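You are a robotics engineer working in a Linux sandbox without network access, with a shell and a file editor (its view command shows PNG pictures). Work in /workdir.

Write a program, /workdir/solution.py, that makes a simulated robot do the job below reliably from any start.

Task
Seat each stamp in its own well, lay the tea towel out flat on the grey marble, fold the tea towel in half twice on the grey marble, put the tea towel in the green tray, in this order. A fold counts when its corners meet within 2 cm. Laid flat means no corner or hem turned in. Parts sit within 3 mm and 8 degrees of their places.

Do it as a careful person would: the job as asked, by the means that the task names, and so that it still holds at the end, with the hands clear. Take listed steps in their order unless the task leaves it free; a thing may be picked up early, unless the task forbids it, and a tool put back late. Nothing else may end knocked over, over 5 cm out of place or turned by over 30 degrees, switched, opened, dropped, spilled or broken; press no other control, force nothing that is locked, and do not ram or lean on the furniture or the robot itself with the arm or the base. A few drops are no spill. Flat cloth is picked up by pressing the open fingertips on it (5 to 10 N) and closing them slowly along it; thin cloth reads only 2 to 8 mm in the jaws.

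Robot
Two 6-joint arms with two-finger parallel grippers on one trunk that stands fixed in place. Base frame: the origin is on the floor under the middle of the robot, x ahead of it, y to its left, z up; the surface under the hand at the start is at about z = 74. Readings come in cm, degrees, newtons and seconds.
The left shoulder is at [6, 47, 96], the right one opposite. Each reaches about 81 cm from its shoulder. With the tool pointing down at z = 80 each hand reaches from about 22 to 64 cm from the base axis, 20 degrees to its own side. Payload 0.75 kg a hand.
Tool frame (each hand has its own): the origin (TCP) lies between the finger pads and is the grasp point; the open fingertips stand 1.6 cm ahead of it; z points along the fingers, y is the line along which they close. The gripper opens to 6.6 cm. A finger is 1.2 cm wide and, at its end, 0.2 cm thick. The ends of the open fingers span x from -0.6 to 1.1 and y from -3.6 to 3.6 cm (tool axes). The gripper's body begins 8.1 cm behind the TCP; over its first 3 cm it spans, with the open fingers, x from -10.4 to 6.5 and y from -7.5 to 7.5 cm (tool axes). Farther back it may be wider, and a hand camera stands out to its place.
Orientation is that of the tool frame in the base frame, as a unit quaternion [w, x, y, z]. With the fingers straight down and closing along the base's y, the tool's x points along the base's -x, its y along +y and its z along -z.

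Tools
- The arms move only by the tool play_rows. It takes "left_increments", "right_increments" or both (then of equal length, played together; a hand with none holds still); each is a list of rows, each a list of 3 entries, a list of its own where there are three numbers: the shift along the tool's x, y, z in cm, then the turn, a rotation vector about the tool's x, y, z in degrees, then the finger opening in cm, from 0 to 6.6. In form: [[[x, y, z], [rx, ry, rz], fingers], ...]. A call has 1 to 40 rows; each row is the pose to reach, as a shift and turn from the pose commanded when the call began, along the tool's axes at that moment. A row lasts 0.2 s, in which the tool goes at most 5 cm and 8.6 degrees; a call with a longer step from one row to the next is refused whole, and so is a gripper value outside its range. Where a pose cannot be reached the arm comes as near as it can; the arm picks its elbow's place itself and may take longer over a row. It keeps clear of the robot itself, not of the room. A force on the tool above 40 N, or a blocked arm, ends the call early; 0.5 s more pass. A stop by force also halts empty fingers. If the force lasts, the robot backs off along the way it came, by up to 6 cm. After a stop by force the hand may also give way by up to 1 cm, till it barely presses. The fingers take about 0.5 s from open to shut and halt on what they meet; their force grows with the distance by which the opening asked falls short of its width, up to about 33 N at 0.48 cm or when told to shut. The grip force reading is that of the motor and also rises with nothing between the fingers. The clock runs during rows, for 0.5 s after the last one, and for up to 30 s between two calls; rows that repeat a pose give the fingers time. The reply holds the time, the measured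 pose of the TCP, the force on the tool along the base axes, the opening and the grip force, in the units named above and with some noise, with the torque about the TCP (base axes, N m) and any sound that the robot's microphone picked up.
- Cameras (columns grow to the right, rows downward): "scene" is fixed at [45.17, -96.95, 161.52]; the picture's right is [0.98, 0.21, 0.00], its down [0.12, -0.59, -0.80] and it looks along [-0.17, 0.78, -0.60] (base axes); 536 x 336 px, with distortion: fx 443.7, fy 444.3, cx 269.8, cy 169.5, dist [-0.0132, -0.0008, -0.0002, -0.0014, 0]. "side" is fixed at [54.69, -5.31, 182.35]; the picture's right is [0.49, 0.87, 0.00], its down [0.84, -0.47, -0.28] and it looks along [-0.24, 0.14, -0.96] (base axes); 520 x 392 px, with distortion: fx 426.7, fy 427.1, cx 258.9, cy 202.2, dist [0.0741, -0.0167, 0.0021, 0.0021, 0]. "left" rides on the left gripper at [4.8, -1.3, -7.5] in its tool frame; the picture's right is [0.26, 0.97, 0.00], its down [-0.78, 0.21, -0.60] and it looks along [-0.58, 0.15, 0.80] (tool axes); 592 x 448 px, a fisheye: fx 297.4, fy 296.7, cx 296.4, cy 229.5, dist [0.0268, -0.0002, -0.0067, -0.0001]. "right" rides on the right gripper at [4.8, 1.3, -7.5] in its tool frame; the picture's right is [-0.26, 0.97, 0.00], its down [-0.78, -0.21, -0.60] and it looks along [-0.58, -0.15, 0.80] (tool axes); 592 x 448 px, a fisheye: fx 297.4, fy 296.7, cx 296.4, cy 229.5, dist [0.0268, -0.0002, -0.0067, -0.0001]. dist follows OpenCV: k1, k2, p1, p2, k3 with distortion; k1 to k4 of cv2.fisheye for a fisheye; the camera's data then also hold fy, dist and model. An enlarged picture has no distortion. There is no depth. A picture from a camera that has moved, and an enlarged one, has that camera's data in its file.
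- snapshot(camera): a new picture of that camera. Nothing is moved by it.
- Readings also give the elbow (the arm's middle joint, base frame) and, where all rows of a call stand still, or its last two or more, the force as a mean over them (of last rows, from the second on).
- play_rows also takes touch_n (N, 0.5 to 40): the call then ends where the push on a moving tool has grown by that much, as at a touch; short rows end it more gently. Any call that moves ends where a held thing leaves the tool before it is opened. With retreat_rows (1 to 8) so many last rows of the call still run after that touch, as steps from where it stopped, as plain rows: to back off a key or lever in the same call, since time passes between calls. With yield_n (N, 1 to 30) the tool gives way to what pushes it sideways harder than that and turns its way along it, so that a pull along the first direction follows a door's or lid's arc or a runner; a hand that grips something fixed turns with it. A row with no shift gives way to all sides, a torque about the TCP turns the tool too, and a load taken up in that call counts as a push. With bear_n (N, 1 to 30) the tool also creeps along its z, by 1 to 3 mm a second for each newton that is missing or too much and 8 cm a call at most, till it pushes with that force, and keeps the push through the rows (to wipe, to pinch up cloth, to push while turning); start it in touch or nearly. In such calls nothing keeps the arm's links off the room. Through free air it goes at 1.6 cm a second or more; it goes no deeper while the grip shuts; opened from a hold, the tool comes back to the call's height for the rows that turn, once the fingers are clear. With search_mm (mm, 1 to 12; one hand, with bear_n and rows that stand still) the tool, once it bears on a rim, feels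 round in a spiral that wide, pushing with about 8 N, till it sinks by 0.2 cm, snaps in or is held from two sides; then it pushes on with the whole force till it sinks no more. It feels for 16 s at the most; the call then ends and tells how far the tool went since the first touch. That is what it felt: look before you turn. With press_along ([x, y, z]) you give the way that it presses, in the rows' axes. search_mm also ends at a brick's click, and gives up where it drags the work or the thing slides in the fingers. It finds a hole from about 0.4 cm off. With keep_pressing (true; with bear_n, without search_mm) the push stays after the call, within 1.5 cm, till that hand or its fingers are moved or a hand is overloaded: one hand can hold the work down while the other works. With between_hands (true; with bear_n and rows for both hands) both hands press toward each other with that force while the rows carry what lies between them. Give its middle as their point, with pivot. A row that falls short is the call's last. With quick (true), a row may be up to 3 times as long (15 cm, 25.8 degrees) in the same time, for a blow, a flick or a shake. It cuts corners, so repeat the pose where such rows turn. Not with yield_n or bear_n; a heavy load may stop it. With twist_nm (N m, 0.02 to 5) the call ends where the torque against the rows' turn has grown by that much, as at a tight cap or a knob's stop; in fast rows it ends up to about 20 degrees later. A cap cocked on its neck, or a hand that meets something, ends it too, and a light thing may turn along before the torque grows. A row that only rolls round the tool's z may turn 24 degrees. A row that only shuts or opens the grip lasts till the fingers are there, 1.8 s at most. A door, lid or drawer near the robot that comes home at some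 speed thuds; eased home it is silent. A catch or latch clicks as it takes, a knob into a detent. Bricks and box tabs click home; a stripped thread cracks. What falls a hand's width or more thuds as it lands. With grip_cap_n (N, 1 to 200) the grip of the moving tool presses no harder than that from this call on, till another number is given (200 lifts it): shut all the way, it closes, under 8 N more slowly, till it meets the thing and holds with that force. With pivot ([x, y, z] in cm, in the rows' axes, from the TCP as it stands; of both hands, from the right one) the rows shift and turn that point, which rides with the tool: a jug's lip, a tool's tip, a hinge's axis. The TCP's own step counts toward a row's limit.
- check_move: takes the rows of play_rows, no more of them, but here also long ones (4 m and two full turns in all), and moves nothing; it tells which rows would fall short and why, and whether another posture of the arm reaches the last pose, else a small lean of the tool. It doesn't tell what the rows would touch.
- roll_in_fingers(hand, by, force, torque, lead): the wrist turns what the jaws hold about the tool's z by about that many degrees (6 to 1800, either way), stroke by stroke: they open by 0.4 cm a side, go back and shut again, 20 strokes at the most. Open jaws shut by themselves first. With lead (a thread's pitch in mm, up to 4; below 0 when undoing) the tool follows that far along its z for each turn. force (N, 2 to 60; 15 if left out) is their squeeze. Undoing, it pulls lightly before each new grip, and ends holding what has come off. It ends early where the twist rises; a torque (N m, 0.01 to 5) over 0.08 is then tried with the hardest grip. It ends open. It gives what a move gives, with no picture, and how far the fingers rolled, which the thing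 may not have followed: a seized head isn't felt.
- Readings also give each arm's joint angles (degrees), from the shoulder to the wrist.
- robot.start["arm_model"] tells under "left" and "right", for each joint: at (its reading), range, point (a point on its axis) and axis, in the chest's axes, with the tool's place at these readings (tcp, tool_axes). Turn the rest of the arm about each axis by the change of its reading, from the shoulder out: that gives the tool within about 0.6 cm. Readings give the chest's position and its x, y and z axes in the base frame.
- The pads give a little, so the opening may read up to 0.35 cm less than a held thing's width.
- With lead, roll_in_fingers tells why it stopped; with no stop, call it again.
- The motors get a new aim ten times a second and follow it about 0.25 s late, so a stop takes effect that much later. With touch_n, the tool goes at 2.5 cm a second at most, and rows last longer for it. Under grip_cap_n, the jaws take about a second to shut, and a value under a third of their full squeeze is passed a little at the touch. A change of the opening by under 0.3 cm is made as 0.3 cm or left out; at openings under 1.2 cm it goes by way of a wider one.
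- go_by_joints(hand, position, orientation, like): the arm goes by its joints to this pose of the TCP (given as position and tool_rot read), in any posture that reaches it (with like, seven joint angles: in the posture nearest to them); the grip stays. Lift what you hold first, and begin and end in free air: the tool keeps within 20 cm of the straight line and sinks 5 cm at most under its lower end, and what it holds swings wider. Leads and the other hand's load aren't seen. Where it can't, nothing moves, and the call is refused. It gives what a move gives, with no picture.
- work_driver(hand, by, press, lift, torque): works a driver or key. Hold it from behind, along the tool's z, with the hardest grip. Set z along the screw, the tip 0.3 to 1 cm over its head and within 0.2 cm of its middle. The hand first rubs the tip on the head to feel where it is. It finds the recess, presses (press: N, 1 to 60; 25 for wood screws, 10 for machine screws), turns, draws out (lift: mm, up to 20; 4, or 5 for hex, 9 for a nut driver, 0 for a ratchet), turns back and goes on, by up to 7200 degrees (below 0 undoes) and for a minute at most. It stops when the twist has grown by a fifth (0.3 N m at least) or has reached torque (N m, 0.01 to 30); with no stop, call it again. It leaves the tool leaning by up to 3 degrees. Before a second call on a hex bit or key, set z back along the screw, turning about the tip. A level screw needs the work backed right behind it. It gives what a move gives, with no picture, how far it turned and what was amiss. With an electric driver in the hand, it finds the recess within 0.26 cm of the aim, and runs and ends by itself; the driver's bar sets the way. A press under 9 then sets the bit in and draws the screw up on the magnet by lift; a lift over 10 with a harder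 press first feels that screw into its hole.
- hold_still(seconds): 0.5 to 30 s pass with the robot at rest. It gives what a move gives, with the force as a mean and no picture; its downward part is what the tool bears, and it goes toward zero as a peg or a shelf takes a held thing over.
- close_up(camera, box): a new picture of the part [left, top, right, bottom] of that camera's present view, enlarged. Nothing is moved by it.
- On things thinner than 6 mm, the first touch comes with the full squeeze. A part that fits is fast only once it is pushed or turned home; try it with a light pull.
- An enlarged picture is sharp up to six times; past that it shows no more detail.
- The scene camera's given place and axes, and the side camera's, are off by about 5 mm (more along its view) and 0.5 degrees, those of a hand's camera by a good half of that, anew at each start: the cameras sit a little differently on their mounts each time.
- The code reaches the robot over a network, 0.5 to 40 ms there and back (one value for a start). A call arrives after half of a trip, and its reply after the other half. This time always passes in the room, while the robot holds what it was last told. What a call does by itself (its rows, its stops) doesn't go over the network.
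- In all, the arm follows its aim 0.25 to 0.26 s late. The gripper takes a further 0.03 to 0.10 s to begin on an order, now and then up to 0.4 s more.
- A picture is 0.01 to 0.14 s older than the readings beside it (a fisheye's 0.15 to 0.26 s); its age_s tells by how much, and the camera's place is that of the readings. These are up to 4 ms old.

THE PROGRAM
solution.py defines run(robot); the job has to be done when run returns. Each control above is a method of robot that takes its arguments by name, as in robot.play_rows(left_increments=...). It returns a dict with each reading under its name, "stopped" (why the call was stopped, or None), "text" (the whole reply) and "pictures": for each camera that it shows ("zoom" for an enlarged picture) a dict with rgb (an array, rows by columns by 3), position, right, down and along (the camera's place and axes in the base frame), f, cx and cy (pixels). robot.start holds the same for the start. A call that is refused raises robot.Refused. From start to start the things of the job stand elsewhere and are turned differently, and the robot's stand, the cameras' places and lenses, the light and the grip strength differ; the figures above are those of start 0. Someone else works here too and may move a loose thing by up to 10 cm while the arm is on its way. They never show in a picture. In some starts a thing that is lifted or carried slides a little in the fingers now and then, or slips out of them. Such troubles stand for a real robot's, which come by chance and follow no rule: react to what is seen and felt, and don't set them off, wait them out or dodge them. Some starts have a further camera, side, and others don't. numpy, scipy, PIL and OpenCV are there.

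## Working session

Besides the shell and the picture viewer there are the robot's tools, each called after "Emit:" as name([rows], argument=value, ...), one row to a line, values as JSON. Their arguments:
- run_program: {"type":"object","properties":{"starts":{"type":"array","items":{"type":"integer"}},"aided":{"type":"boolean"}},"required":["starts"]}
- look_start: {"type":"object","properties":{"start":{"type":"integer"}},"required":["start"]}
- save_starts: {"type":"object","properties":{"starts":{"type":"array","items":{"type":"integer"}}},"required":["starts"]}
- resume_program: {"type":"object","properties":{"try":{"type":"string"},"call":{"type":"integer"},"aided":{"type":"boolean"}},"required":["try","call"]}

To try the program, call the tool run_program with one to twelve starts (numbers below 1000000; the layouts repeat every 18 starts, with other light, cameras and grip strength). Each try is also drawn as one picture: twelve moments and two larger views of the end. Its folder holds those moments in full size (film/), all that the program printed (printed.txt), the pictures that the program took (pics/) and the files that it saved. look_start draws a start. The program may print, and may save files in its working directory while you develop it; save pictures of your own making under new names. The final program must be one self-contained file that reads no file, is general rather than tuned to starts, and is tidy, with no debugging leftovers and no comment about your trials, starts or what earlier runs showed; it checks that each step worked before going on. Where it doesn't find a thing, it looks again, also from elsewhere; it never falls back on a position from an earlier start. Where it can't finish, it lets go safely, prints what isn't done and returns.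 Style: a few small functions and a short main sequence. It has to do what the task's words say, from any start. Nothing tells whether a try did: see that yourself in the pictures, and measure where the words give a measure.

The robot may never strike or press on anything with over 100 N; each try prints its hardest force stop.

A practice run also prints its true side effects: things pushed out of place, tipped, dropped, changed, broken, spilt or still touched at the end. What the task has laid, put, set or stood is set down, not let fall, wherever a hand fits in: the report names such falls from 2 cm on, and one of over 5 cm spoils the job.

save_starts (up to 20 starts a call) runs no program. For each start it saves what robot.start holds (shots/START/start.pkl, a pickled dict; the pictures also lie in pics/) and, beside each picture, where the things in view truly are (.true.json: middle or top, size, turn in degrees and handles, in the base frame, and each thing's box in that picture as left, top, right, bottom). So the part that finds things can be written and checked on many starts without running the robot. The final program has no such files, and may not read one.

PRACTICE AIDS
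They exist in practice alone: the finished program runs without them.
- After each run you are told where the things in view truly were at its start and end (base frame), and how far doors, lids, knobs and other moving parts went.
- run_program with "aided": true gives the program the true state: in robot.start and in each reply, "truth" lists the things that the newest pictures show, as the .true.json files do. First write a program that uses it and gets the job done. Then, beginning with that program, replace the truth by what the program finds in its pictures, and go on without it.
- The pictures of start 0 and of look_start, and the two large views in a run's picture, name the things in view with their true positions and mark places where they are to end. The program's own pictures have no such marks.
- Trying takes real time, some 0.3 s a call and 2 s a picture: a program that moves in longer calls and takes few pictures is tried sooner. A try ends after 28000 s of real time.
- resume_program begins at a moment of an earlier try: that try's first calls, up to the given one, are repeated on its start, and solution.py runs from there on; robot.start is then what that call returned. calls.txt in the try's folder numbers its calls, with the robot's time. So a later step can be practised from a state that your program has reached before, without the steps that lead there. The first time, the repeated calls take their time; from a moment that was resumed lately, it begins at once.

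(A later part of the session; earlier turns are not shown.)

View /tmp/a.png

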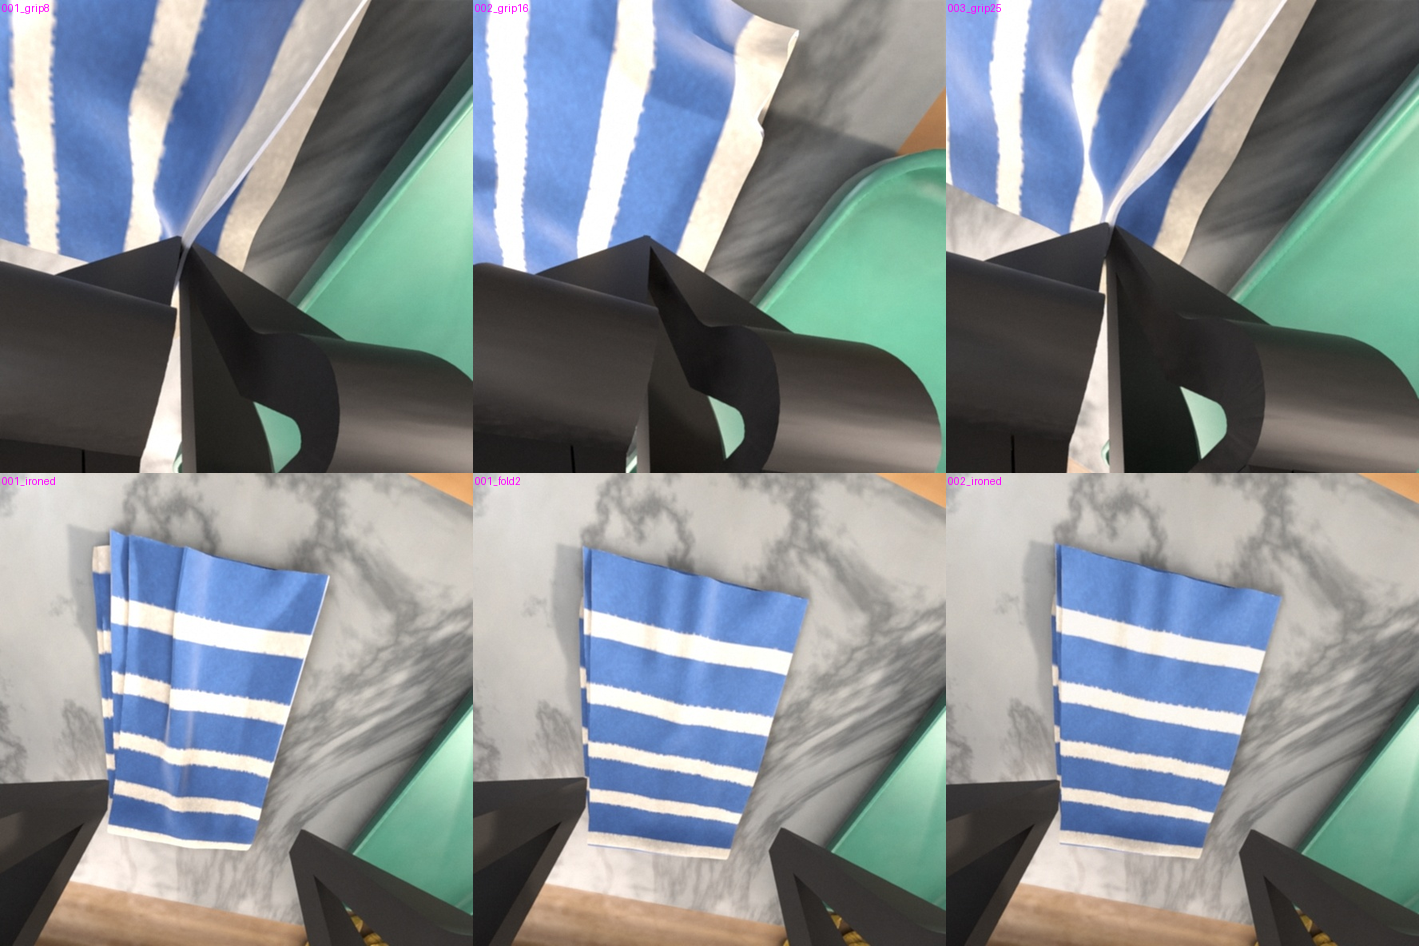

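```bash
cd /workdir; ls dev dev/src; wc -l dev/src/*.py dev/dbg.py
```

```text
dev:
__pycache__
build.py
cal1.py
cal2.py
cal3.py
cal4.py
col1.py
col2.py
dbg.py
fr1.py
geo1.py
geo2.py
gt.pkl
h1.py
h2.py
h3.py
h4.py
layouts.py
lib.py
main.py
mont.py
src
t1.py

dev/src:
a_core.py
b_stampsee.py
c_stamps.py
d_clothsee.py
e_cloth.py
  423 dev/src/a_core.py
  154 dev/src/b_stampsee.py
  214 dev/src/c_stamps.py
   50 dev/src/d_clothsee.py
   42 dev/src/e_cloth.py
  139 dev/dbg.py
 1022 total
```

```bash
cd /workdir; cat dev/src/a_core.py
```

```text
"""Seat the biscuit stamps, then spread, fold and put away the tea towel.

Lengths are in cm, angles in degrees, and places in the robot's base frame.
"""
import itertools

import cv2
import numpy as np
from scipy import ndimage
from scipy.optimize import least_squares, minimize
from scipy.spatial.transform import Rotation as Rot

TABLE = 74.0
HANDS = ("left", "right")
OTHER = {"left": "right", "right": "left"}
SIGN = {"left": -1, "right": 1}
SHOULDER = {"left": np.array([6.0, 47, 96]), "right": np.array([6.0, -47, 96])}
UPPER_ARM, FOREARM, HAND, CRANK = 30.58, 30.0, 19.97, 11.25
LIMITS = np.array([[-175, 175], [-104, 70], [CRANK + 26, 178], [-175, 175], [-105, 126], [-175, 175]])
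FINGERTIP = 1.65
OPEN = 6.6


class Trouble(Exception):
    """A step did not work out."""


# ---------------------------------------------------------------- geometry

def vec(*values):
    return np.array(values, float)


def unit(v):
    return np.asarray(v, float) / max(np.linalg.norm(v), 1e-9)


def norm(v):
    return np.linalg.norm(v, axis=-1)


def wrap(angle, period=360):
    return (angle + period / 2) % period - period / 2


def bearing(v):
    return np.degrees(np.arctan2(v[1], v[0]))


def way(angle):
    return vec(np.cos(np.radians(angle)), np.sin(np.radians(angle)))


def at(point, z):
    return vec(point[0], point[1], z)


def rz(angle):
    return Rot.from_rotvec([0, 0, np.radians(angle)])


def ry(angle):
    return Rot.from_rotvec([0, np.radians(angle), 0])


def tool(yaw, lean=0, toward=None):
    """Fingers down with the camera looking along yaw, then tipped by lean to point toward a bearing."""
    toward = yaw if toward is None else toward
    return rz(toward) * ry(-lean) * rz(yaw - toward) * ry(180)


def heading(hand, point):
    return bearing(np.asarray(point)[:2] - SHOULDER[hand][:2])


def forward(hand, q):
    """Pose of the tool for six joint angles."""
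    s = SIGN[hand]
    base = rz(s * q[0])
    fore = base * ry(q[1] + q[2])
    turn = fore * rz(s * q[3]) * ry(q[4]) * rz(s * q[5])
    elbow = SHOULDER[hand] + (base * ry(q[1] + CRANK)).apply([0, 0, UPPER_ARM])
    return elbow + fore.apply([0, 0, FOREARM]) + turn.apply([0, 0, HAND]), turn


def inverse(hand, point, turn, near=None):
    """Joint angles for a pose of the tool, with the wrist as near to a given posture as it can be."""
    s = SIGN[hand]
    wrist = point - turn.apply([0, 0, HAND]) - SHOULDER[hand]
    span, swing = norm(wrist), bearing(wrist)
    tip = np.degrees(np.arctan2(norm(wrist[:2]), wrist[2]))
    inner, outer = (np.degrees(np.arccos(np.clip((a * a + span * span - b * b) / (2 * a * span), -1, 1)))
                    for a, b in ((UPPER_ARM, FOREARM), (FOREARM, UPPER_ARM)))
    rest = (rz(swing) * ry(tip + outer)).inv() * turn
    along = rest.apply([0, 0, 1])
    roll, bend = bearing(along), np.degrees(np.arccos(np.clip(along[2], -1, 1)))
    postures = []
    for r, b in ((roll, bend), (wrap(roll + 180), -bend)):
        spin = bearing(((rz(r) * ry(b)).inv() * rest).apply([1, 0, 0]))
        postures.append(vec(s * swing, tip - inner - CRANK, inner + outer + CRANK, s * r, b, s * spin))
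    return min(postures, key=lambda q: abs(q[3]) if near is None else np.abs(q - near)[3:].sum())


def room(hand, point, turn):
    """How many degrees the tightest joint has left at this pose."""
    q = inverse(hand, point, turn)
    return min((q - LIMITS[:, 0]).min(), (LIMITS[:, 1] - q).min())


def upright(hand, point, yaw=None, least=0):
    """The most upright turn of the tool with which the hand reaches the point."""
    toward = heading(hand, point)
    turns = [tool(toward if yaw is None else yaw, lean, toward) for lean in np.arange(least, 120, 2)]
    return next((turn for turn in turns if room(hand, point, turn) >= 5), turns[0])


def droop(q, sense):
    """How far short of their commands friction and weight leave joints that last moved in this sense."""
    levers = np.sin(np.radians([q[1] + CRANK, q[1] + q[2], q[1] + q[2] + q[4]]))
    rising = vec(-0.16, 0.7 * levers[0] - 0.2, -0.15, -0.06, -0.15, -0.22)
    falling = vec(0.16, 0.25 + levers @ [1.65, 1.2, 0.3], 0.75, 0.06, 0.3, 0.22)
    return (rising + falling + sense * (rising - falling)) / 2


# ---------------------------------------------------------------- the robot

class Arms:
    """The robot, driven by the true poses of its tools rather than by the motors' readings."""

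    def __init__(self, robot):
        self.robot, self.read = robot, dict(robot.start)
        self.error = {h: np.zeros(12) for h in HANDS}
        self.grip = {h: OPEN for h in HANDS}
        self.sense = {h: np.zeros(6) for h in HANDS}
        self.sent, self.aim, self.moving = {}, {}, False
        for hand in HANDS:
            self.forget_aim(hand)

    def motor_pose(self, hand):
        w, x, y, z = self.read[hand + "_tool_rot"]
        return vec(*self.read[hand + "_position"]), Rot.from_quat([x, y, z, w])

    def motor_joints(self, hand):
        return inverse(hand, *self.motor_pose(hand), np.delete(self.read[hand + "_joint angles"], 2))

    def joints(self, hand):
        return self.motor_joints(hand) + self.error[hand][:6]

    def pose(self, hand):
        return forward(hand, self.joints(hand))

    def goal(self, hand):
        return forward(hand, self.aim[hand])

    def gap(self, hand):
        return self.read[hand + "_finger_gap"]

    def forget_aim(self, hand):
        """The robot has dropped its command for the place where the hand now is."""
        self.sent[hand], self.aim[hand] = self.motor_joints(hand), self.joints(hand)

    def recover_aim(self, hand):
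        """Tell the robot's present command from where the hand hangs after a move through free air."""
        self.aim[hand] = self.joints(hand)
        self.sent[hand] = self.motor_joints(hand) - droop(self.aim[hand], self.sense[hand])

    def call(self, control, **arguments):
        reply = getattr(self.robot, control)(**arguments)
        self.read.update(reply)
        self.moving = control != "hold_still"
        return reply

    def wait(self, seconds=0.5):
        self.call("hold_still", seconds=seconds)

    def command(self, hand, q, before):
        """Motor angles that bring the joints from before to q."""
        change = q - before
        self.sense[hand] = np.where(np.abs(change) > 0.02, np.sign(change), self.sense[hand])
        return q - self.error[hand][:6] - droop(q, self.sense[hand])

    def send(self, rows, **options):
        """Play rows of motor angles and opening. False if the robot stopped early."""
        table = {h: np.vstack([np.r_[self.sent[h], self.grip[h]], rows[h]]) for h in rows}
        parts = 1
        for hand, t in table.items():
            poses = [forward(hand, q) for q in t]
            parts = np.maximum(parts, [max(norm(b[0] - a[0]) / 4.4, np.degrees((a[1].inv() * b[1]).magnitude()) / 7.6)
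                                       for a, b in zip(poses, poses[1:])])
        ticks = np.r_[0, np.cumsum(np.ceil(parts))]
        for first in np.arange(0, ticks[-1], 40):
            now = np.arange(first + 1, min(first + 40, ticks[-1]) + 1)
            increments = {}
            for hand, t in table.items():
                origin, axes = forward(hand, self.sent[hand])
                increments[hand + "_increments"] = played = []
                for row in np.transpose([np.interp(now, ticks, column) for column in t.T]):
                    point, turn = forward(hand, row)
                    played.append([axes.inv().apply(point - origin).tolist(),
                                   np.degrees((axes.inv() * turn).as_rotvec()).tolist(), float(np.clip(row[6], 0, OPEN))])
                self.sent[hand], self.grip[hand] = row[:6], row[6]
            reply = self.call("play_rows", **increments, **options)
            cut = bool(reply["stopped"]) or "out of reach" in reply["text"]
            if cut or "bear_n" in options:
                for hand in rows:
                    self.forget_aim(hand)
            if cut:
                return False
        return True

    def follow(self, paths, step=2.5, **options):
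        """Take the hands together along straight lines through (point, turn, opening); None keeps a value."""
        last = {h: (*self.goal(h), self.grip[h]) for h in paths}
        rows = {h: [] for h in paths}
        for stage in zip(*paths.values()):
            ends = {h: [old if new is None else new for new, old in zip(stop, last[h])] for h, stop in zip(paths, stage)}
            swings = {h: (last[h][1].inv() * ends[h][1]).as_rotvec() for h in paths}
            count = int(np.ceil(max(max(norm(ends[h][0] - last[h][0]) / step, np.degrees(norm(swings[h])) / 7, 0.5)
                                    for h in paths)))
            for hand, share in itertools.product(paths, np.arange(1, count + 1) / count):
                (p0, turn, g0), (p1, _, g1) = last[hand], ends[hand]
                q = inverse(hand, p0 + share * (p1 - p0), turn * Rot.from_rotvec(share * swings[hand]), self.aim[hand])
                rows[hand].append(np.r_[self.command(hand, q, self.aim[hand]), g0 + share * (g1 - g0)])
                self.aim[hand] = q
            last = ends
        return self.send(rows, **options)

    def move(self, hand, point=None, turn=None, grip=None, **options):
        return self.follow({hand: [(point, turn, grip)]}, **options)

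    def shift(self, hand, by, **options):
        return self.move(hand, self.goal(hand)[0] + by, **options)

    def fingers(self, hand, *openings, **options):
        return self.send({hand: [np.r_[self.sent[hand], g] for g in openings]}, **options)

    def jump(self, hand, point, turn):
        """Go through free air by the joints, which also changes the arm's posture where needed."""
        q = inverse(hand, point, turn)
        motors = self.command(hand, q, self.joints(hand))
        position, axes = forward(hand, motors)
        reply = self.call("go_by_joints", hand=hand, position=position.tolist(),
                          orientation=np.roll(axes.as_quat(), 1).tolist(), like=np.insert(motors, 2, 0).tolist())
        self.sent[hand], self.aim[hand] = motors, q
        if reply["stopped"]:
            self.forget_aim(hand)
        return not reply["stopped"]

    def sink(self, hand, point, give=0.55):
        """Go down to a point in stages. False if the hand is held up on the way."""
        start = self.goal(hand)[0]
        stages = max(1, int(np.ceil(norm(point - start) / 1.8)))
        for share in np.arange(1, stages + 1) / stages:
            if not self.move(hand, start + share * (point - start), step=0.7) or self.pose(hand)[0][2] > self.goal(hand)[0][2] + give:
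                return False
        return True

    def lower_onto(self, hand, point, turn, within=0.05, tries=3):
        """Come down to a point from just above it, anew and corrected until the hand is really there."""
        aim, back = point, at(0.6 * way(heading(hand, point) + 135), 1.6)
        for _ in range(tries):
            if not self.follow({hand: [(aim + back, turn, None), (aim + back / 3, None, None), (aim, None, None)]}, step=0.9):
                return False
            miss = point - self.pose(hand)[0]
            if norm(miss * [1, 1, 0.2]) < within:
                break
            aim = aim + 0.8 * miss
        return True

    def park(self, hand):
        point = vec(26, -58 * SIGN[hand], 104)
        self.jump(hand, point, upright(hand, point))

    def look(self, hand, around=None):
        """A picture from a hand's camera, with its true place; enlarged to the given points, if any."""
        if self.moving:
            self.wait()
        if around is None:
            picture = self.robot.snapshot(camera=hand)["pictures"][hand]
        else:
            spots = project(self.camera(hand), around)
            size = vec(*self.robot.start["pictures"][hand]["rgb"].shape[1::-1])
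            box = np.r_[np.clip(spots.min(0), 0, size - 40), np.clip(spots.max(0), 40, size)]
            picture = self.robot.close_up(camera=hand, box=box.tolist())["pictures"]["zoom"]
        return corrected(dict(picture, rgb=brightened(picture["rgb"])), hand, self.motor_joints(hand), self.error[hand])

    def camera(self, hand):
        """Where the hand's camera now is, without taking a picture."""
        first = Arms(self.robot).motor_pose(hand)
        picture = carried(self.robot.start["pictures"][hand], first, self.motor_pose(hand))
        return corrected(picture, hand, self.motor_joints(hand), self.error[hand])


# ---------------------------------------------------------------- cameras

def brightened(rgb):
    """The picture as it is, or smoothed and scaled up if the camera gave it far too little light."""
    level = np.percentile(rgb, 75)
    return rgb if level > 70 else np.uint8(np.minimum(cv2.GaussianBlur(np.float32(rgb), (0, 0), 1) * 160 / max(level, 1), 255))


def carried(camera, old, new):
    """The camera after the frame that it rides on has gone from one pose to another."""
    turn = new[1] * old[1].inv()
    axes = {name: turn.apply(vec(*camera[name])) for name in ("right", "down", "along")}
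    return dict(camera, position=new[0] + turn.apply(camera["position"] - old[0]), **axes)


def corrected(camera, hand, q, error):
    """A hand camera's true place, given the errors of the six joints and of its mount."""
    point, turn = forward(hand, q + error[:6])
    true = point + turn.apply(error[6:9]), turn * Rot.from_rotvec(np.radians(error[9:]))
    return carried(camera, forward(hand, q), true)


def project(camera, points):
    """Pixels at which points show."""
    offset = np.asarray(points, float) - camera["position"]
    x, y, z = (offset @ camera[name] for name in ("right", "down", "along"))
    k = camera.get("dist")
    if camera.get("model") == "fisheye":
        r = np.hypot(x, y) + 1e-9
        t = np.minimum(np.arctan2(r, z), 1.4)
        bent = t * np.polyval([*k[::-1], 1], t * t) / r
        u, v = x * bent, y * bent
    else:
        u, v = x / np.maximum(z, 1e-3), y / np.maximum(z, 1e-3)
        if k is not None:
            r2 = np.minimum(u * u + v * v, 1)
            g = np.polyval([k[4], k[1], k[0], 1], r2)
            u, v = u * g + 2 * k[2] * u * v + k[3] * (r2 + 2 * u * u), v * g + k[2] * (r2 + 2 * v * v) + 2 * k[3] * u * v
    return np.stack([camera["f"] * u + camera["cx"], camera.get("fy", camera["f"]) * v + camera["cy"]], -1)


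def grid(low, high, z, scale):
    """Points of a level plane: rows run along x and columns along y, scale to the cm."""
    x, y = np.meshgrid(np.arange(low[0], high[0], 1 / scale), np.arange(low[1], high[1], 1 / scale), indexing="ij")
    return np.dstack([x, y, np.full_like(x, z)])


def redraw(camera, points):
    """The colours that the picture shows at a grid of points; black outside of it."""
    spots = project(camera, points).astype(np.float32)
    return cv2.remap(np.asarray(camera["rgb"]), spots[..., 0], spots[..., 1], cv2.INTER_LINEAR)


def blueness(rgb):
    return np.log((rgb[..., 2] + 8.0) / (rgb[..., 0] + 8.0))


# ---------------------------------------------------------------- calibration

CALIBRATION_VIEWS = [(32, 4, 93, 0, 0), (42, 10, 94, 85, 0), (50, 5, 96, 0, 30),
                     (44, 9, 90, -85, 10), (36, 12, 101, 40, 0), (46, 0, 92, -40, 20)]


def table_marks(picture):
    """Distinct spots in the grain of the worktop: their places and their looks."""
    centre = picture["position"]
    points = grid(centre - 30, centre + 30, TABLE, 8)
    rgb = redraw(picture, points)
    grey = np.log(rgb.mean(2, dtype=np.float32) + 10)
    grain = np.uint8(np.clip(128 + 700 * (cv2.GaussianBlur(grey, (0, 0), 1) - cv2.GaussianBlur(grey, (0, 0), 10)), 0, 255))
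    plain = (rgb.min(2) > 40) & (np.abs(blueness(rgb)) < 0.7) & (norm((points - centre)[..., :2]) < 1.7 * (centre[2] - TABLE))
    sift = cv2.SIFT_create(1500, contrastThreshold=0.015)
    found = sift.detect(grain, cv2.erode(np.uint8(plain), np.ones((13, 13))))
    marks, looks = sift.compute(grain, [cv2.KeyPoint(*spot, size, 0, 0, octave)
                                        for spot, size, octave in {(m.pt, m.size, m.octave) for m in found}])
    return points[0, 0] + np.reshape([[m.pt[1] / 8, m.pt[0] / 8, 0] for m in marks], (-1, 3)), looks


def same_marks(first, second):
    """Places of the marks that two pictures share."""
    (here, a), (there, b) = first, second
    if min(len(here), len(there)) < 5:
        return here[:0], there[:0]
    unlike = (a * a).sum(1)[:, None] + (b * b).sum(1) - 2 * a @ b.T
    unlike[norm(here[:, None] - there) > 7] = 1e9
    best, two = unlike.argmin(1), np.partition(unlike, 1, axis=1)
    sure = (two[:, 0] < 0.55 * two[:, 1]) & (two[:, 1] < 1e9) & (unlike.argmin(0)[best] == np.arange(len(best)))
    return here[sure], there[best[sure]]


def fit_errors(views):
    """Joint and mount errors of both arms that make all views agree, and how many marks then do."""
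    pairs = [(i, j, *same_marks(views[i][3], views[j][3])) for i, j in itertools.combinations(range(len(views)), 2)]
    spread = np.tile([1.5, 1, 1, 4, 2, 4] + [0.3] * 6, 2)

    def misses(errors):
        seen = [(picture, corrected(picture, hand, q, errors.reshape(2, 12)[HANDS.index(hand)])) for hand, q, picture, _ in views]
        turns = [np.linalg.solve(*([c["right"], c["down"], c["along"]] for c in pair)) for pair in seen]

        def on_table(i, marks):
            rays, eye = (marks - seen[i][0]["position"]) @ turns[i], seen[i][1]["position"]
            return eye[:2] + rays[:, :2] * (TABLE - eye[2]) / rays[:, 2:]
        return np.vstack([on_table(i, a) - on_table(j, b) for i, j, a, b in pairs])

    errors = np.zeros(24)
    for tolerance in (3, 1.5, 0.7, 0.3, 0.15, 0.1, 0.1):
        trust = 1 / np.sqrt(1 + (norm(misses(errors)) / tolerance) ** 2)[:, None]
        errors = least_squares(lambda e: np.r_[(trust * misses(e)).ravel(), 0.3 * e / spread], errors, max_nfev=3).x
    return errors.reshape(2, 12), int((norm(misses(errors)) < 0.25).sum())


def calibrate(arms):
    """Learn how the tools truly stand, from views of the worktop in varied postures."""
    views = []
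    arms.park("right")
    for extra in (0, 8):
        for hand in HANDS:
            for x, y, z, spin, lean in CALIBRATION_VIEWS:
                point = vec(x, -SIGN[hand] * (y + extra) + 8, z + extra / 2)
                arms.jump(hand, point, upright(hand, point, heading(hand, point) + spin, lean))
                picture = arms.look(hand)
                views.append((hand, arms.motor_joints(hand), picture, table_marks(picture)))
            arms.park(hand)
        errors, agreeing = fit_errors(views)
        if agreeing > 300:
            arms.error = dict(zip(HANDS, errors))
            for hand in HANDS:
                arms.aim[hand] = arms.joints(hand)
            return [corrected(picture, hand, q, arms.error[hand]) for hand, q, picture, _ in views]
    raise Trouble("the hand cameras could not be calibrated")
```

```bash
cd /workdir; cat dev/src/d_clothsee.py dev/src/e_cloth.py dev/dbg.py; cat solution.py
```

```text
# ---------------------------------------------------------------- seeing the towel

LENGTH, WIDTH, BLUE_STRIPE, WHITE_STRIPE = 44.0, 28.0, 3.2, 1.2
SCALE = 6


def disc(radius):
    return cv2.getStructuringElement(cv2.MORPH_ELLIPSE, (2 * round(radius * SCALE) + 1,) * 2)


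def largest(mask):
    parts, count = ndimage.label(mask)
    return parts == 1 + np.argmax(np.bincount(parts.ravel(), minlength=2)[1:])


class Towel:
    """The towel as a picture shows it on the worktop, between two corners of a box."""

    def __init__(self, picture, low, high):
        self.points = grid(low, high, TABLE + 0.1, SCALE)
        self.rgb = cv2.GaussianBlur(redraw(picture, self.points), (0, 0), 0.7)
        level = np.log(self.rgb + np.float32(8))
        tint = np.minimum(level[..., 2] - level[..., 0], 3 * (level[..., 2] - level[..., 1]))
        grey = np.abs(tint) < 0.25
        tint -= np.median(tint[grey & (self.rgb.min(2) > 40)])
        blue = ndimage.binary_opening((tint > 0.25) & (level[..., 1] > level[..., 0]) & (self.rgb.max(2) > 25), disc(0.3))
        self.shape = ndimage.binary_fill_holes(largest(cv2.morphologyEx(np.uint8(blue), cv2.MORPH_CLOSE, disc(1.5))))
        self.blue = blue & self.shape
        self.tint = tint

    def corners(self):
        """Score, place and the ways along the long and the short side, for what looks most like its corners."""
        u, v = np.meshgrid(np.arange(-2.9, 7, 0.4), np.arange(-1.9, 4, 0.4), indexing="ij")
        inside = (u > 0) & (v > 0)
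        stripe = inside & (u % (BLUE_STRIPE + WHITE_STRIPE) < BLUE_STRIPE)
        weights = np.exp(-np.hypot(u, v) / 4)
        weights = np.select([stripe, inside], [weights / weights[stripe].sum(), -0.3 * weights / weights[inside & ~stripe].sum()],
                            -1.5 * weights / weights[~inside].sum())
        edge = max(cv2.findContours(np.uint8(self.shape), cv2.RETR_EXTERNAL, cv2.CHAIN_APPROX_NONE)[0], key=len)[::2, 0, ::-1]
        blue, tried = np.pad(np.float32(self.blue), 9 * SCALE), []
        for angle, side in itertools.product(range(0, 360, 6), (90, -90)):
            offsets = SCALE * (u.reshape(-1, 1) * way(angle) + v.reshape(-1, 1) * way(angle + side) + 9)
            rows, columns = np.moveaxis(edge[:, None] + np.int32(np.round(offsets)), 2, 0)
            tried.append((blue[rows, columns] @ weights.ravel(), angle, side))
        scores, places, found = np.array([t[0] for t in tried]), self.points[edge[:, 0], edge[:, 1], :2], []
        while scores.max() > 0 and len(found) < 8:
            turn, spot = np.unravel_index(scores.argmax(), scores.shape)
            found.append((scores.max(), places[spot], way(tried[turn][1]), way(sum(tried[turn][1:]))))
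            scores[:, norm(places - places[spot]) < 5] = 0
        return found
# ---------------------------------------------------------------- handling cloth

TIPS = vec(0.25, 0, FINGERTIP)


def in_clear_view(arms, hand, pose, points):
    """Whether the hand's camera, with the tool at this pose, has the points before its fingers."""
    camera = carried(arms.camera(hand), arms.pose(hand), pose)
    tips = project(camera, pose[0] + pose[1].apply([[1.1, -3.3, FINGERTIP], [1.1, 3.3, FINGERTIP]]))
    spots = project(camera, points)
    return spots[:, 1].min() > 0 and np.all(spots[:, 1] < np.polyval(np.polyfit(*tips.T, 1), spots[:, 0]))


def overlook(arms, points):
    """A picture of these points by the left hand, from as low and as nearly overhead as will show them all."""
    hand, centre = "left", points.mean(0)
    for height, back in itertools.product(range(93, 130, 6), range(0, 30, 2)):
        place = vec(centre[0] - back, centre[1] + (height - 93) / 2.5, height)
        turn = upright(hand, place, -15)
        if in_clear_view(arms, hand, (place, turn), points):
            break
    arms.jump(hand, place, turn)
    return arms.look(hand, points)


def pinch_turn(hand, spot, across):
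    """The most upright turn with both fingertips level and closing along a bearing, and its lean."""
    toward = heading(hand, spot)
    for lean in range(0, 45, 2):
        turn = tool(toward + wrap(across + 90 - toward, 180), lean)
        if room(hand, at(spot, TABLE) - turn.apply(TIPS), turn) >= 4:
            return turn, lean
    return None, 90


def pinch(arms, hand, spot, turn, width=3.2, height=TABLE):
    """Press the open fingertips on the cloth and close them along it."""
    point = at(spot, height + 0.8) - turn.apply(TIPS)
    arms.follow({hand: [(point + [0, 0, 5], turn, width), (point, None, None)]}, step=1.5)
    down = turn.inv().apply([0, 0, -1]).tolist()
    arms.fingers(hand, *[width] * 6, bear_n=6, press_along=down)
    arms.fingers(hand, width * 2 / 3, width / 3, 0, 0, bear_n=6, press_along=down)
"""dev helpers: logging arms, state save/restore for resume"""
import sys,time,pickle,os,glob
sys.path.insert(0,'/workdir/dev')
import main
from main import *
np.set_printoptions(precision=2,suppress=True,linewidth=200)
T0=time.time()
_call=Arms.call
def call(self,control,**k):
    r=_call(self,control,**k)
    extra=[l for l in r['text'].split('\n') if l and not l.startswith(('time','left_','right_','chest','left joints','right joints','stops so'))]
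    if extra: print('   note:',r['time'],control,extra)
    return r
Arms.call=call
def show(a,tag,*hs):
    print(f"[{a.read['time']:.1f}s/{time.time()-T0:.0f}s] {tag}",*[f"{h} at {a.pose(h)[0]} off {a.pose(h)[0]-a.goal(h)[0]} F{a.read[h+'_force']} gap {a.gap(h)} q{a.joints(h).round().astype(int)}" for h in hs])
def thing(src,name):
    for t in (src.read if isinstance(src,Arms) else src).get('truth') or []:
        if t['name']==name: return t
def keep(name,obj): pickle.dump(obj,open(name+'.pkl','wb'))
def load(run,name): return pickle.load(open(glob.glob(f'/workdir/runs/{run}*/{name}.pkl')[0],'rb'))
def quiet():
    sys.stdout=open('log.txt','w',buffering=1)
def draw(pic,solids,pose,spots=None):
    im=np.array(pic['rgb']).copy()
    if spots is not None:
        for u,v in spots.astype(int): im[v,u]=(0,255,255)
    for s in solids:
        c=project(pic,placed(s,pose)); cv2.polylines(im,[np.int32(cv2.convexHull(np.float32(c))*16)],True,(0,0,0),1,cv2.LINE_AA,4)
    return im
NPIC=[0]
def save(tag,im):
    os.makedirs('dbg',exist_ok=True); NPIC[0]+=1; cv2.imwrite(f'dbg/{NPIC[0]:03d}_{tag}.jpg',np.ascontiguousarray(im[...,::-1])); return NPIC[0]
def short(v):
    if isinstance(v,np.ndarray): return str(v) if v.size<25 else f'array{v.shape}'
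    if isinstance(v,(tuple,list)): return '('+', '.join(short(x) for x in v[:8])+')'
    if isinstance(v,Rot): return 'R'
    if isinstance(v,dict): return 'pic' if 'rgb' in v else '{'+', '.join(f'{k}:{short(x)}' for k,x in v.items())+'}'
    if isinstance(v,Arms): return ''
    if isinstance(v,float): return f'{v:.2f}'
    return str(v)
ARMS=[None]
def trace(*names):
    for n in names:
        def wrapf(f,n):
            def g(*a,**k):
                if a and isinstance(a[0],Arms): ARMS[0]=a[0]
                try: r=f(*a,**k)
                except Trouble as e:
                    print(f'[{ARMS[0].read["time"]:.0f}s] {n} raised',e); raise
                A=ARMS[0]
                print(f'[{A.read["time"] if A else 0:.0f}s/{time.time()-T0:.0f}] {n}{short([x for x in a if isinstance(x,str)])} ->',short(r)); return r
            return g
        setattr(main,n,wrapf(getattr(main,n),n))
def watch_fits():
    _fo=main.fit_outline
    def fo(picture,solids,spots,g,f):
        r=_fo(picture,solids,spots,g,f); n=save('fit',draw(picture,solids,r[0],spots)); keep(f'dbg/{n:03d}',(picture,g,f)); print('     fit',n,r[0],round(r[1],2),'moved',r[0]-g[0]); return r
    main.fit_outline=fo

def watch_moves():
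    _lo=Arms.lower_onto
    def lo(s,h,p,R,**k):
        r=_lo(s,h,p,R,**k); print('     lower_onto miss',s.pose(h)[0]-p,s.gap(h)); return r
    Arms.lower_onto=lo
    _ph=main.press_home
    def ph(a,seat,turn):
        r=_ph(a,seat,turn); print('     press_home',r,a.pose('right')[0]-seat,a.read['right_force']); return r
    main.press_home=ph

# ---- checkpoints for resume_program
def ncalls():
    return NC[0]
NC=[0]
class Counting:
    def __init__(s,robot): s._r=robot; s.start=robot.start; s.Refused=robot.Refused
    def __getattr__(s,n):
        f=getattr(s._r,n)
        def g(**k):
            NC[0]+=1; r=f(**k); LAST[0]=r; return r
        return g
LAST=[None]
def checkpoint(a,tag,**extra):
    a.wait(); st={k:v for k,v in a.__dict__.items() if k!='robot'}
    keep('cp_'+tag,dict(state=st,start=a.robot.start,n=NC[0],extra=extra)); print('CHECKPOINT',tag,'call',NC[0],'time',a.read['time'])
def begin(robot):
    """Arms, and the extras of the checkpoint if this is a resumed run"""
    quiet(); r=Counting(robot)
    if robot.start['time']<0.01: a=Arms(r); ARMS[0]=a; return a,None
    for f in sorted(glob.glob('/workdir/runs/*/cp_*.pkl')):
        c=pickle.load(open(f,'rb')); rd=c['state']['read']
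        if abs(rd['time']-robot.start['time'])<0.3 and norm(vec(*rd['left_position'])-robot.start['left_position'])<0.3 and norm(vec(*rd['right_position'])-robot.start['right_position'])<0.3:
            r.start=c['start']; a=Arms(r); a.__dict__.update(c['state']); a.read.update(robot.start); NC[0]=c['n']; ARMS[0]=a; print('resumed',f); return a,dict(c['extra'],tag=f.split('cp_')[1][:-4])
    raise SystemExit('no checkpoint')
def corners(a):
    t=thing(a,'tea towel'); return None if t is None else np.array(t['own_corners'])
def towel(a,tag=''):
    t=thing(a,'tea towel'); print('   towel',tag,*((t['own_corners'],t['lies_open'],'top',t['top_z']) if t else ['unseen']))
def shot(a,tag,pic):
    n=save(tag,pic['rgb']); keep(f'dbg/{n:03d}_{tag}',dict(pic=pic,towel=thing(a,'tea towel'),truth=a.read.get('truth')))
_look=Arms.look
def look(s,*x,**k):
    p=_look(s,*x,**k)
    if LAST[0] and LAST[0].get('truth'): s.read['truth']=LAST[0]['truth']
    return p
Arms.look=look
def draw_towel(T,C=None,true=None):
    im=T.rgb.copy(); px=lambda p:tuple(np.int32((np.asarray(p)[:2]-T.points[0,0,:2])[::-1]*SCALE).tolist())
    cv2.drawContours(im,cv2.findContours(np.uint8(T.shape),cv2.RETR_EXTERNAL,cv2.CHAIN_APPROX_NONE)[0],-1,(255,255,0),1)
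    for s,c,l,w in C or []:
        if s<0.45: continue
        cv2.line(im,px(c),px(c+5*l),(255,0,0),2); cv2.line(im,px(c),px(c+2.5*w),(0,255,0),2); cv2.putText(im,'%d'%(100*s),px(c-2*l-2*w),0,0.45,(0,0,0),1,cv2.LINE_AA)
    for i,c in enumerate([] if true is None else true): cv2.circle(im,px(c),3,(255,0,255),-1)
    return im
def tray(a,tag=''):
    t=thing(a,'green tray'); print('   tray',tag,t and {k:v for k,v in t.items() if k not in('name','box','size')})
def variant(name):
    os.makedirs('/workdir/locks',exist_ok=True)
    for i in range(99):
        try: os.mkdir(f'/workdir/locks/{name}_{i}'); print('VARIANT',i,time.strftime('%H:%M:%S')); return i
        except FileExistsError: pass
def survey_dbg(a,yc,tag):
    a.follow({h:[(None,None,OPEN)] for h in HANDS}); a.park('right')
    area=np.array([[x,yc+y,74] for x in (21,61) for y in (-26,0,26)],float)
    pic=overlook(a,area); shot(a,tag,pic); towel(a); return pic
def P(h,p,yaw=None,g=None): return (p,upright(h,p,yaw),g)
def meet(a):
    c=corners(a); print('   meet 03/12',norm(c[0]-c[3]).round(1),norm(c[1]-c[2]).round(1),'01/23',norm(c[0]-c[1]).round(1),norm(c[2]-c[3]).round(1),'02/13',norm(c[0]-c[2]).round(1),norm(c[1]-c[3]).round(1))
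def pinch2(a,h,spot,turn,width,force=6):
    point = at(spot, TABLE + 0.8) - turn.apply(TIPS)
    a.follow({h: [(point + [0, 0, 4], turn, width), (point, None, None)]}, step=1.5)
    down = turn.inv().apply([0, 0, -1]).tolist()
    a.fingers(h, *[width] * 5, bear_n=force, press_along=down)
    for _ in range(3):
        g=a.gap(h); ok=a.fingers(h, g/2, 0, 0, bear_n=force, press_along=down)
        if ok: break
def TP(h,p,yaw=None,g=None):
    """pose that puts the fingertips at p"""
    R=upright(h,p+[0,0,1.65],yaw); return (p-R.apply(TIPS),R,g)
import sys; sys.path.insert(0,'/workdir/dev')
from dbg import *
def run(robot):
    a,cp=begin(robot); yc=cp['yc']; h='left'
    if cp['tag']=='hang2':
        y=yc+3
        a.follow({h:[P(h,vec(24,y,101),-90),P(h,vec(16,y,100),-90),P(h,vec(16,y,93),-90),P(h,vec(22,y,90),-90)]},step=1.8)
        a.follow({h:[P(h,vec(36,y,80),-90),P(h,vec(48,y,77.4),-90)]},step=1.5); towel(a); meet(a)
        a.follow({h:[(None,None,2.5),(None,None,2.5),(None,None,2.5),(a.goal(h)[0]+[1,0,6],None,None)]},step=1); towel(a); meet(a)
        a.follow({h:[P(h,vec(38,y,95),0,OPEN)]}); shot(a,'fold2',a.look(h,around(vec(37,y,74),14,1))); checkpoint(a,'fold2',yc=yc)
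    if cp['tag'] in('hang2','fold2'):
        for z in (75.3,74.9):
            c=corners(a).mean(0); x=c[0]+4.5
            a.follow({h:[TP(h,vec(x,c[1]+11,78),-90,5),TP(h,vec(x,c[1]+11,z),-90),TP(h,vec(x,c[1]-2,z),-90),TP(h,vec(x,c[1]-2,78),-90)]},step=0.9); towel(a,z); meet(a)
        a.follow({h:[P(h,vec(38,18,95),0,OPEN)]}); shot(a,'ironed',a.look(h,around(vec(37,18,74),14,1)))
        return
    for side,lean,d,o in ((3.5,8,1.7,1.0),(8,16,1.7,1.0),(3.5,25,1.7,0.6)):
        c=corners(a)[:,:2]; src=c[3]; dst=(c[1]+c[2])/2; l=unit(src-dst); w=vec(l[1],-l[0])
        spot=src-side*w-(d-o)/2*l; turn=tool(bearing(w),lean,bearing(-l)); a.follow({h:[(at(spot,84),turn,d+o)]})
        point=at(spot,75.3)-turn.apply(TIPS); down=turn.inv().apply([0,0,-1]).tolist()
        a.move(h,point,step=1.5); a.fingers(h,*[d+o]*5,bear_n=6,press_along=down); show(a,'pressed',h)
        a.fingers(h,(d+o)/2,0,0,bear_n=6,press_along=down)
        a.shift(h,at(-2*l,3)); a.recover_aim(h); show(a,f'lean {lean}',h); towel(a)
        shot(a,f'grip{lean}',a.look(h,around(a.pose(h)[0]-[0,0,3],4,4)))
        a.follow({h:[TP(h,at(spot-l,75.2),bearing(w)),(None,None,2),(None,None,2),TP(h,at(spot+l,79),bearing(w))]},step=1); towel(a)
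```

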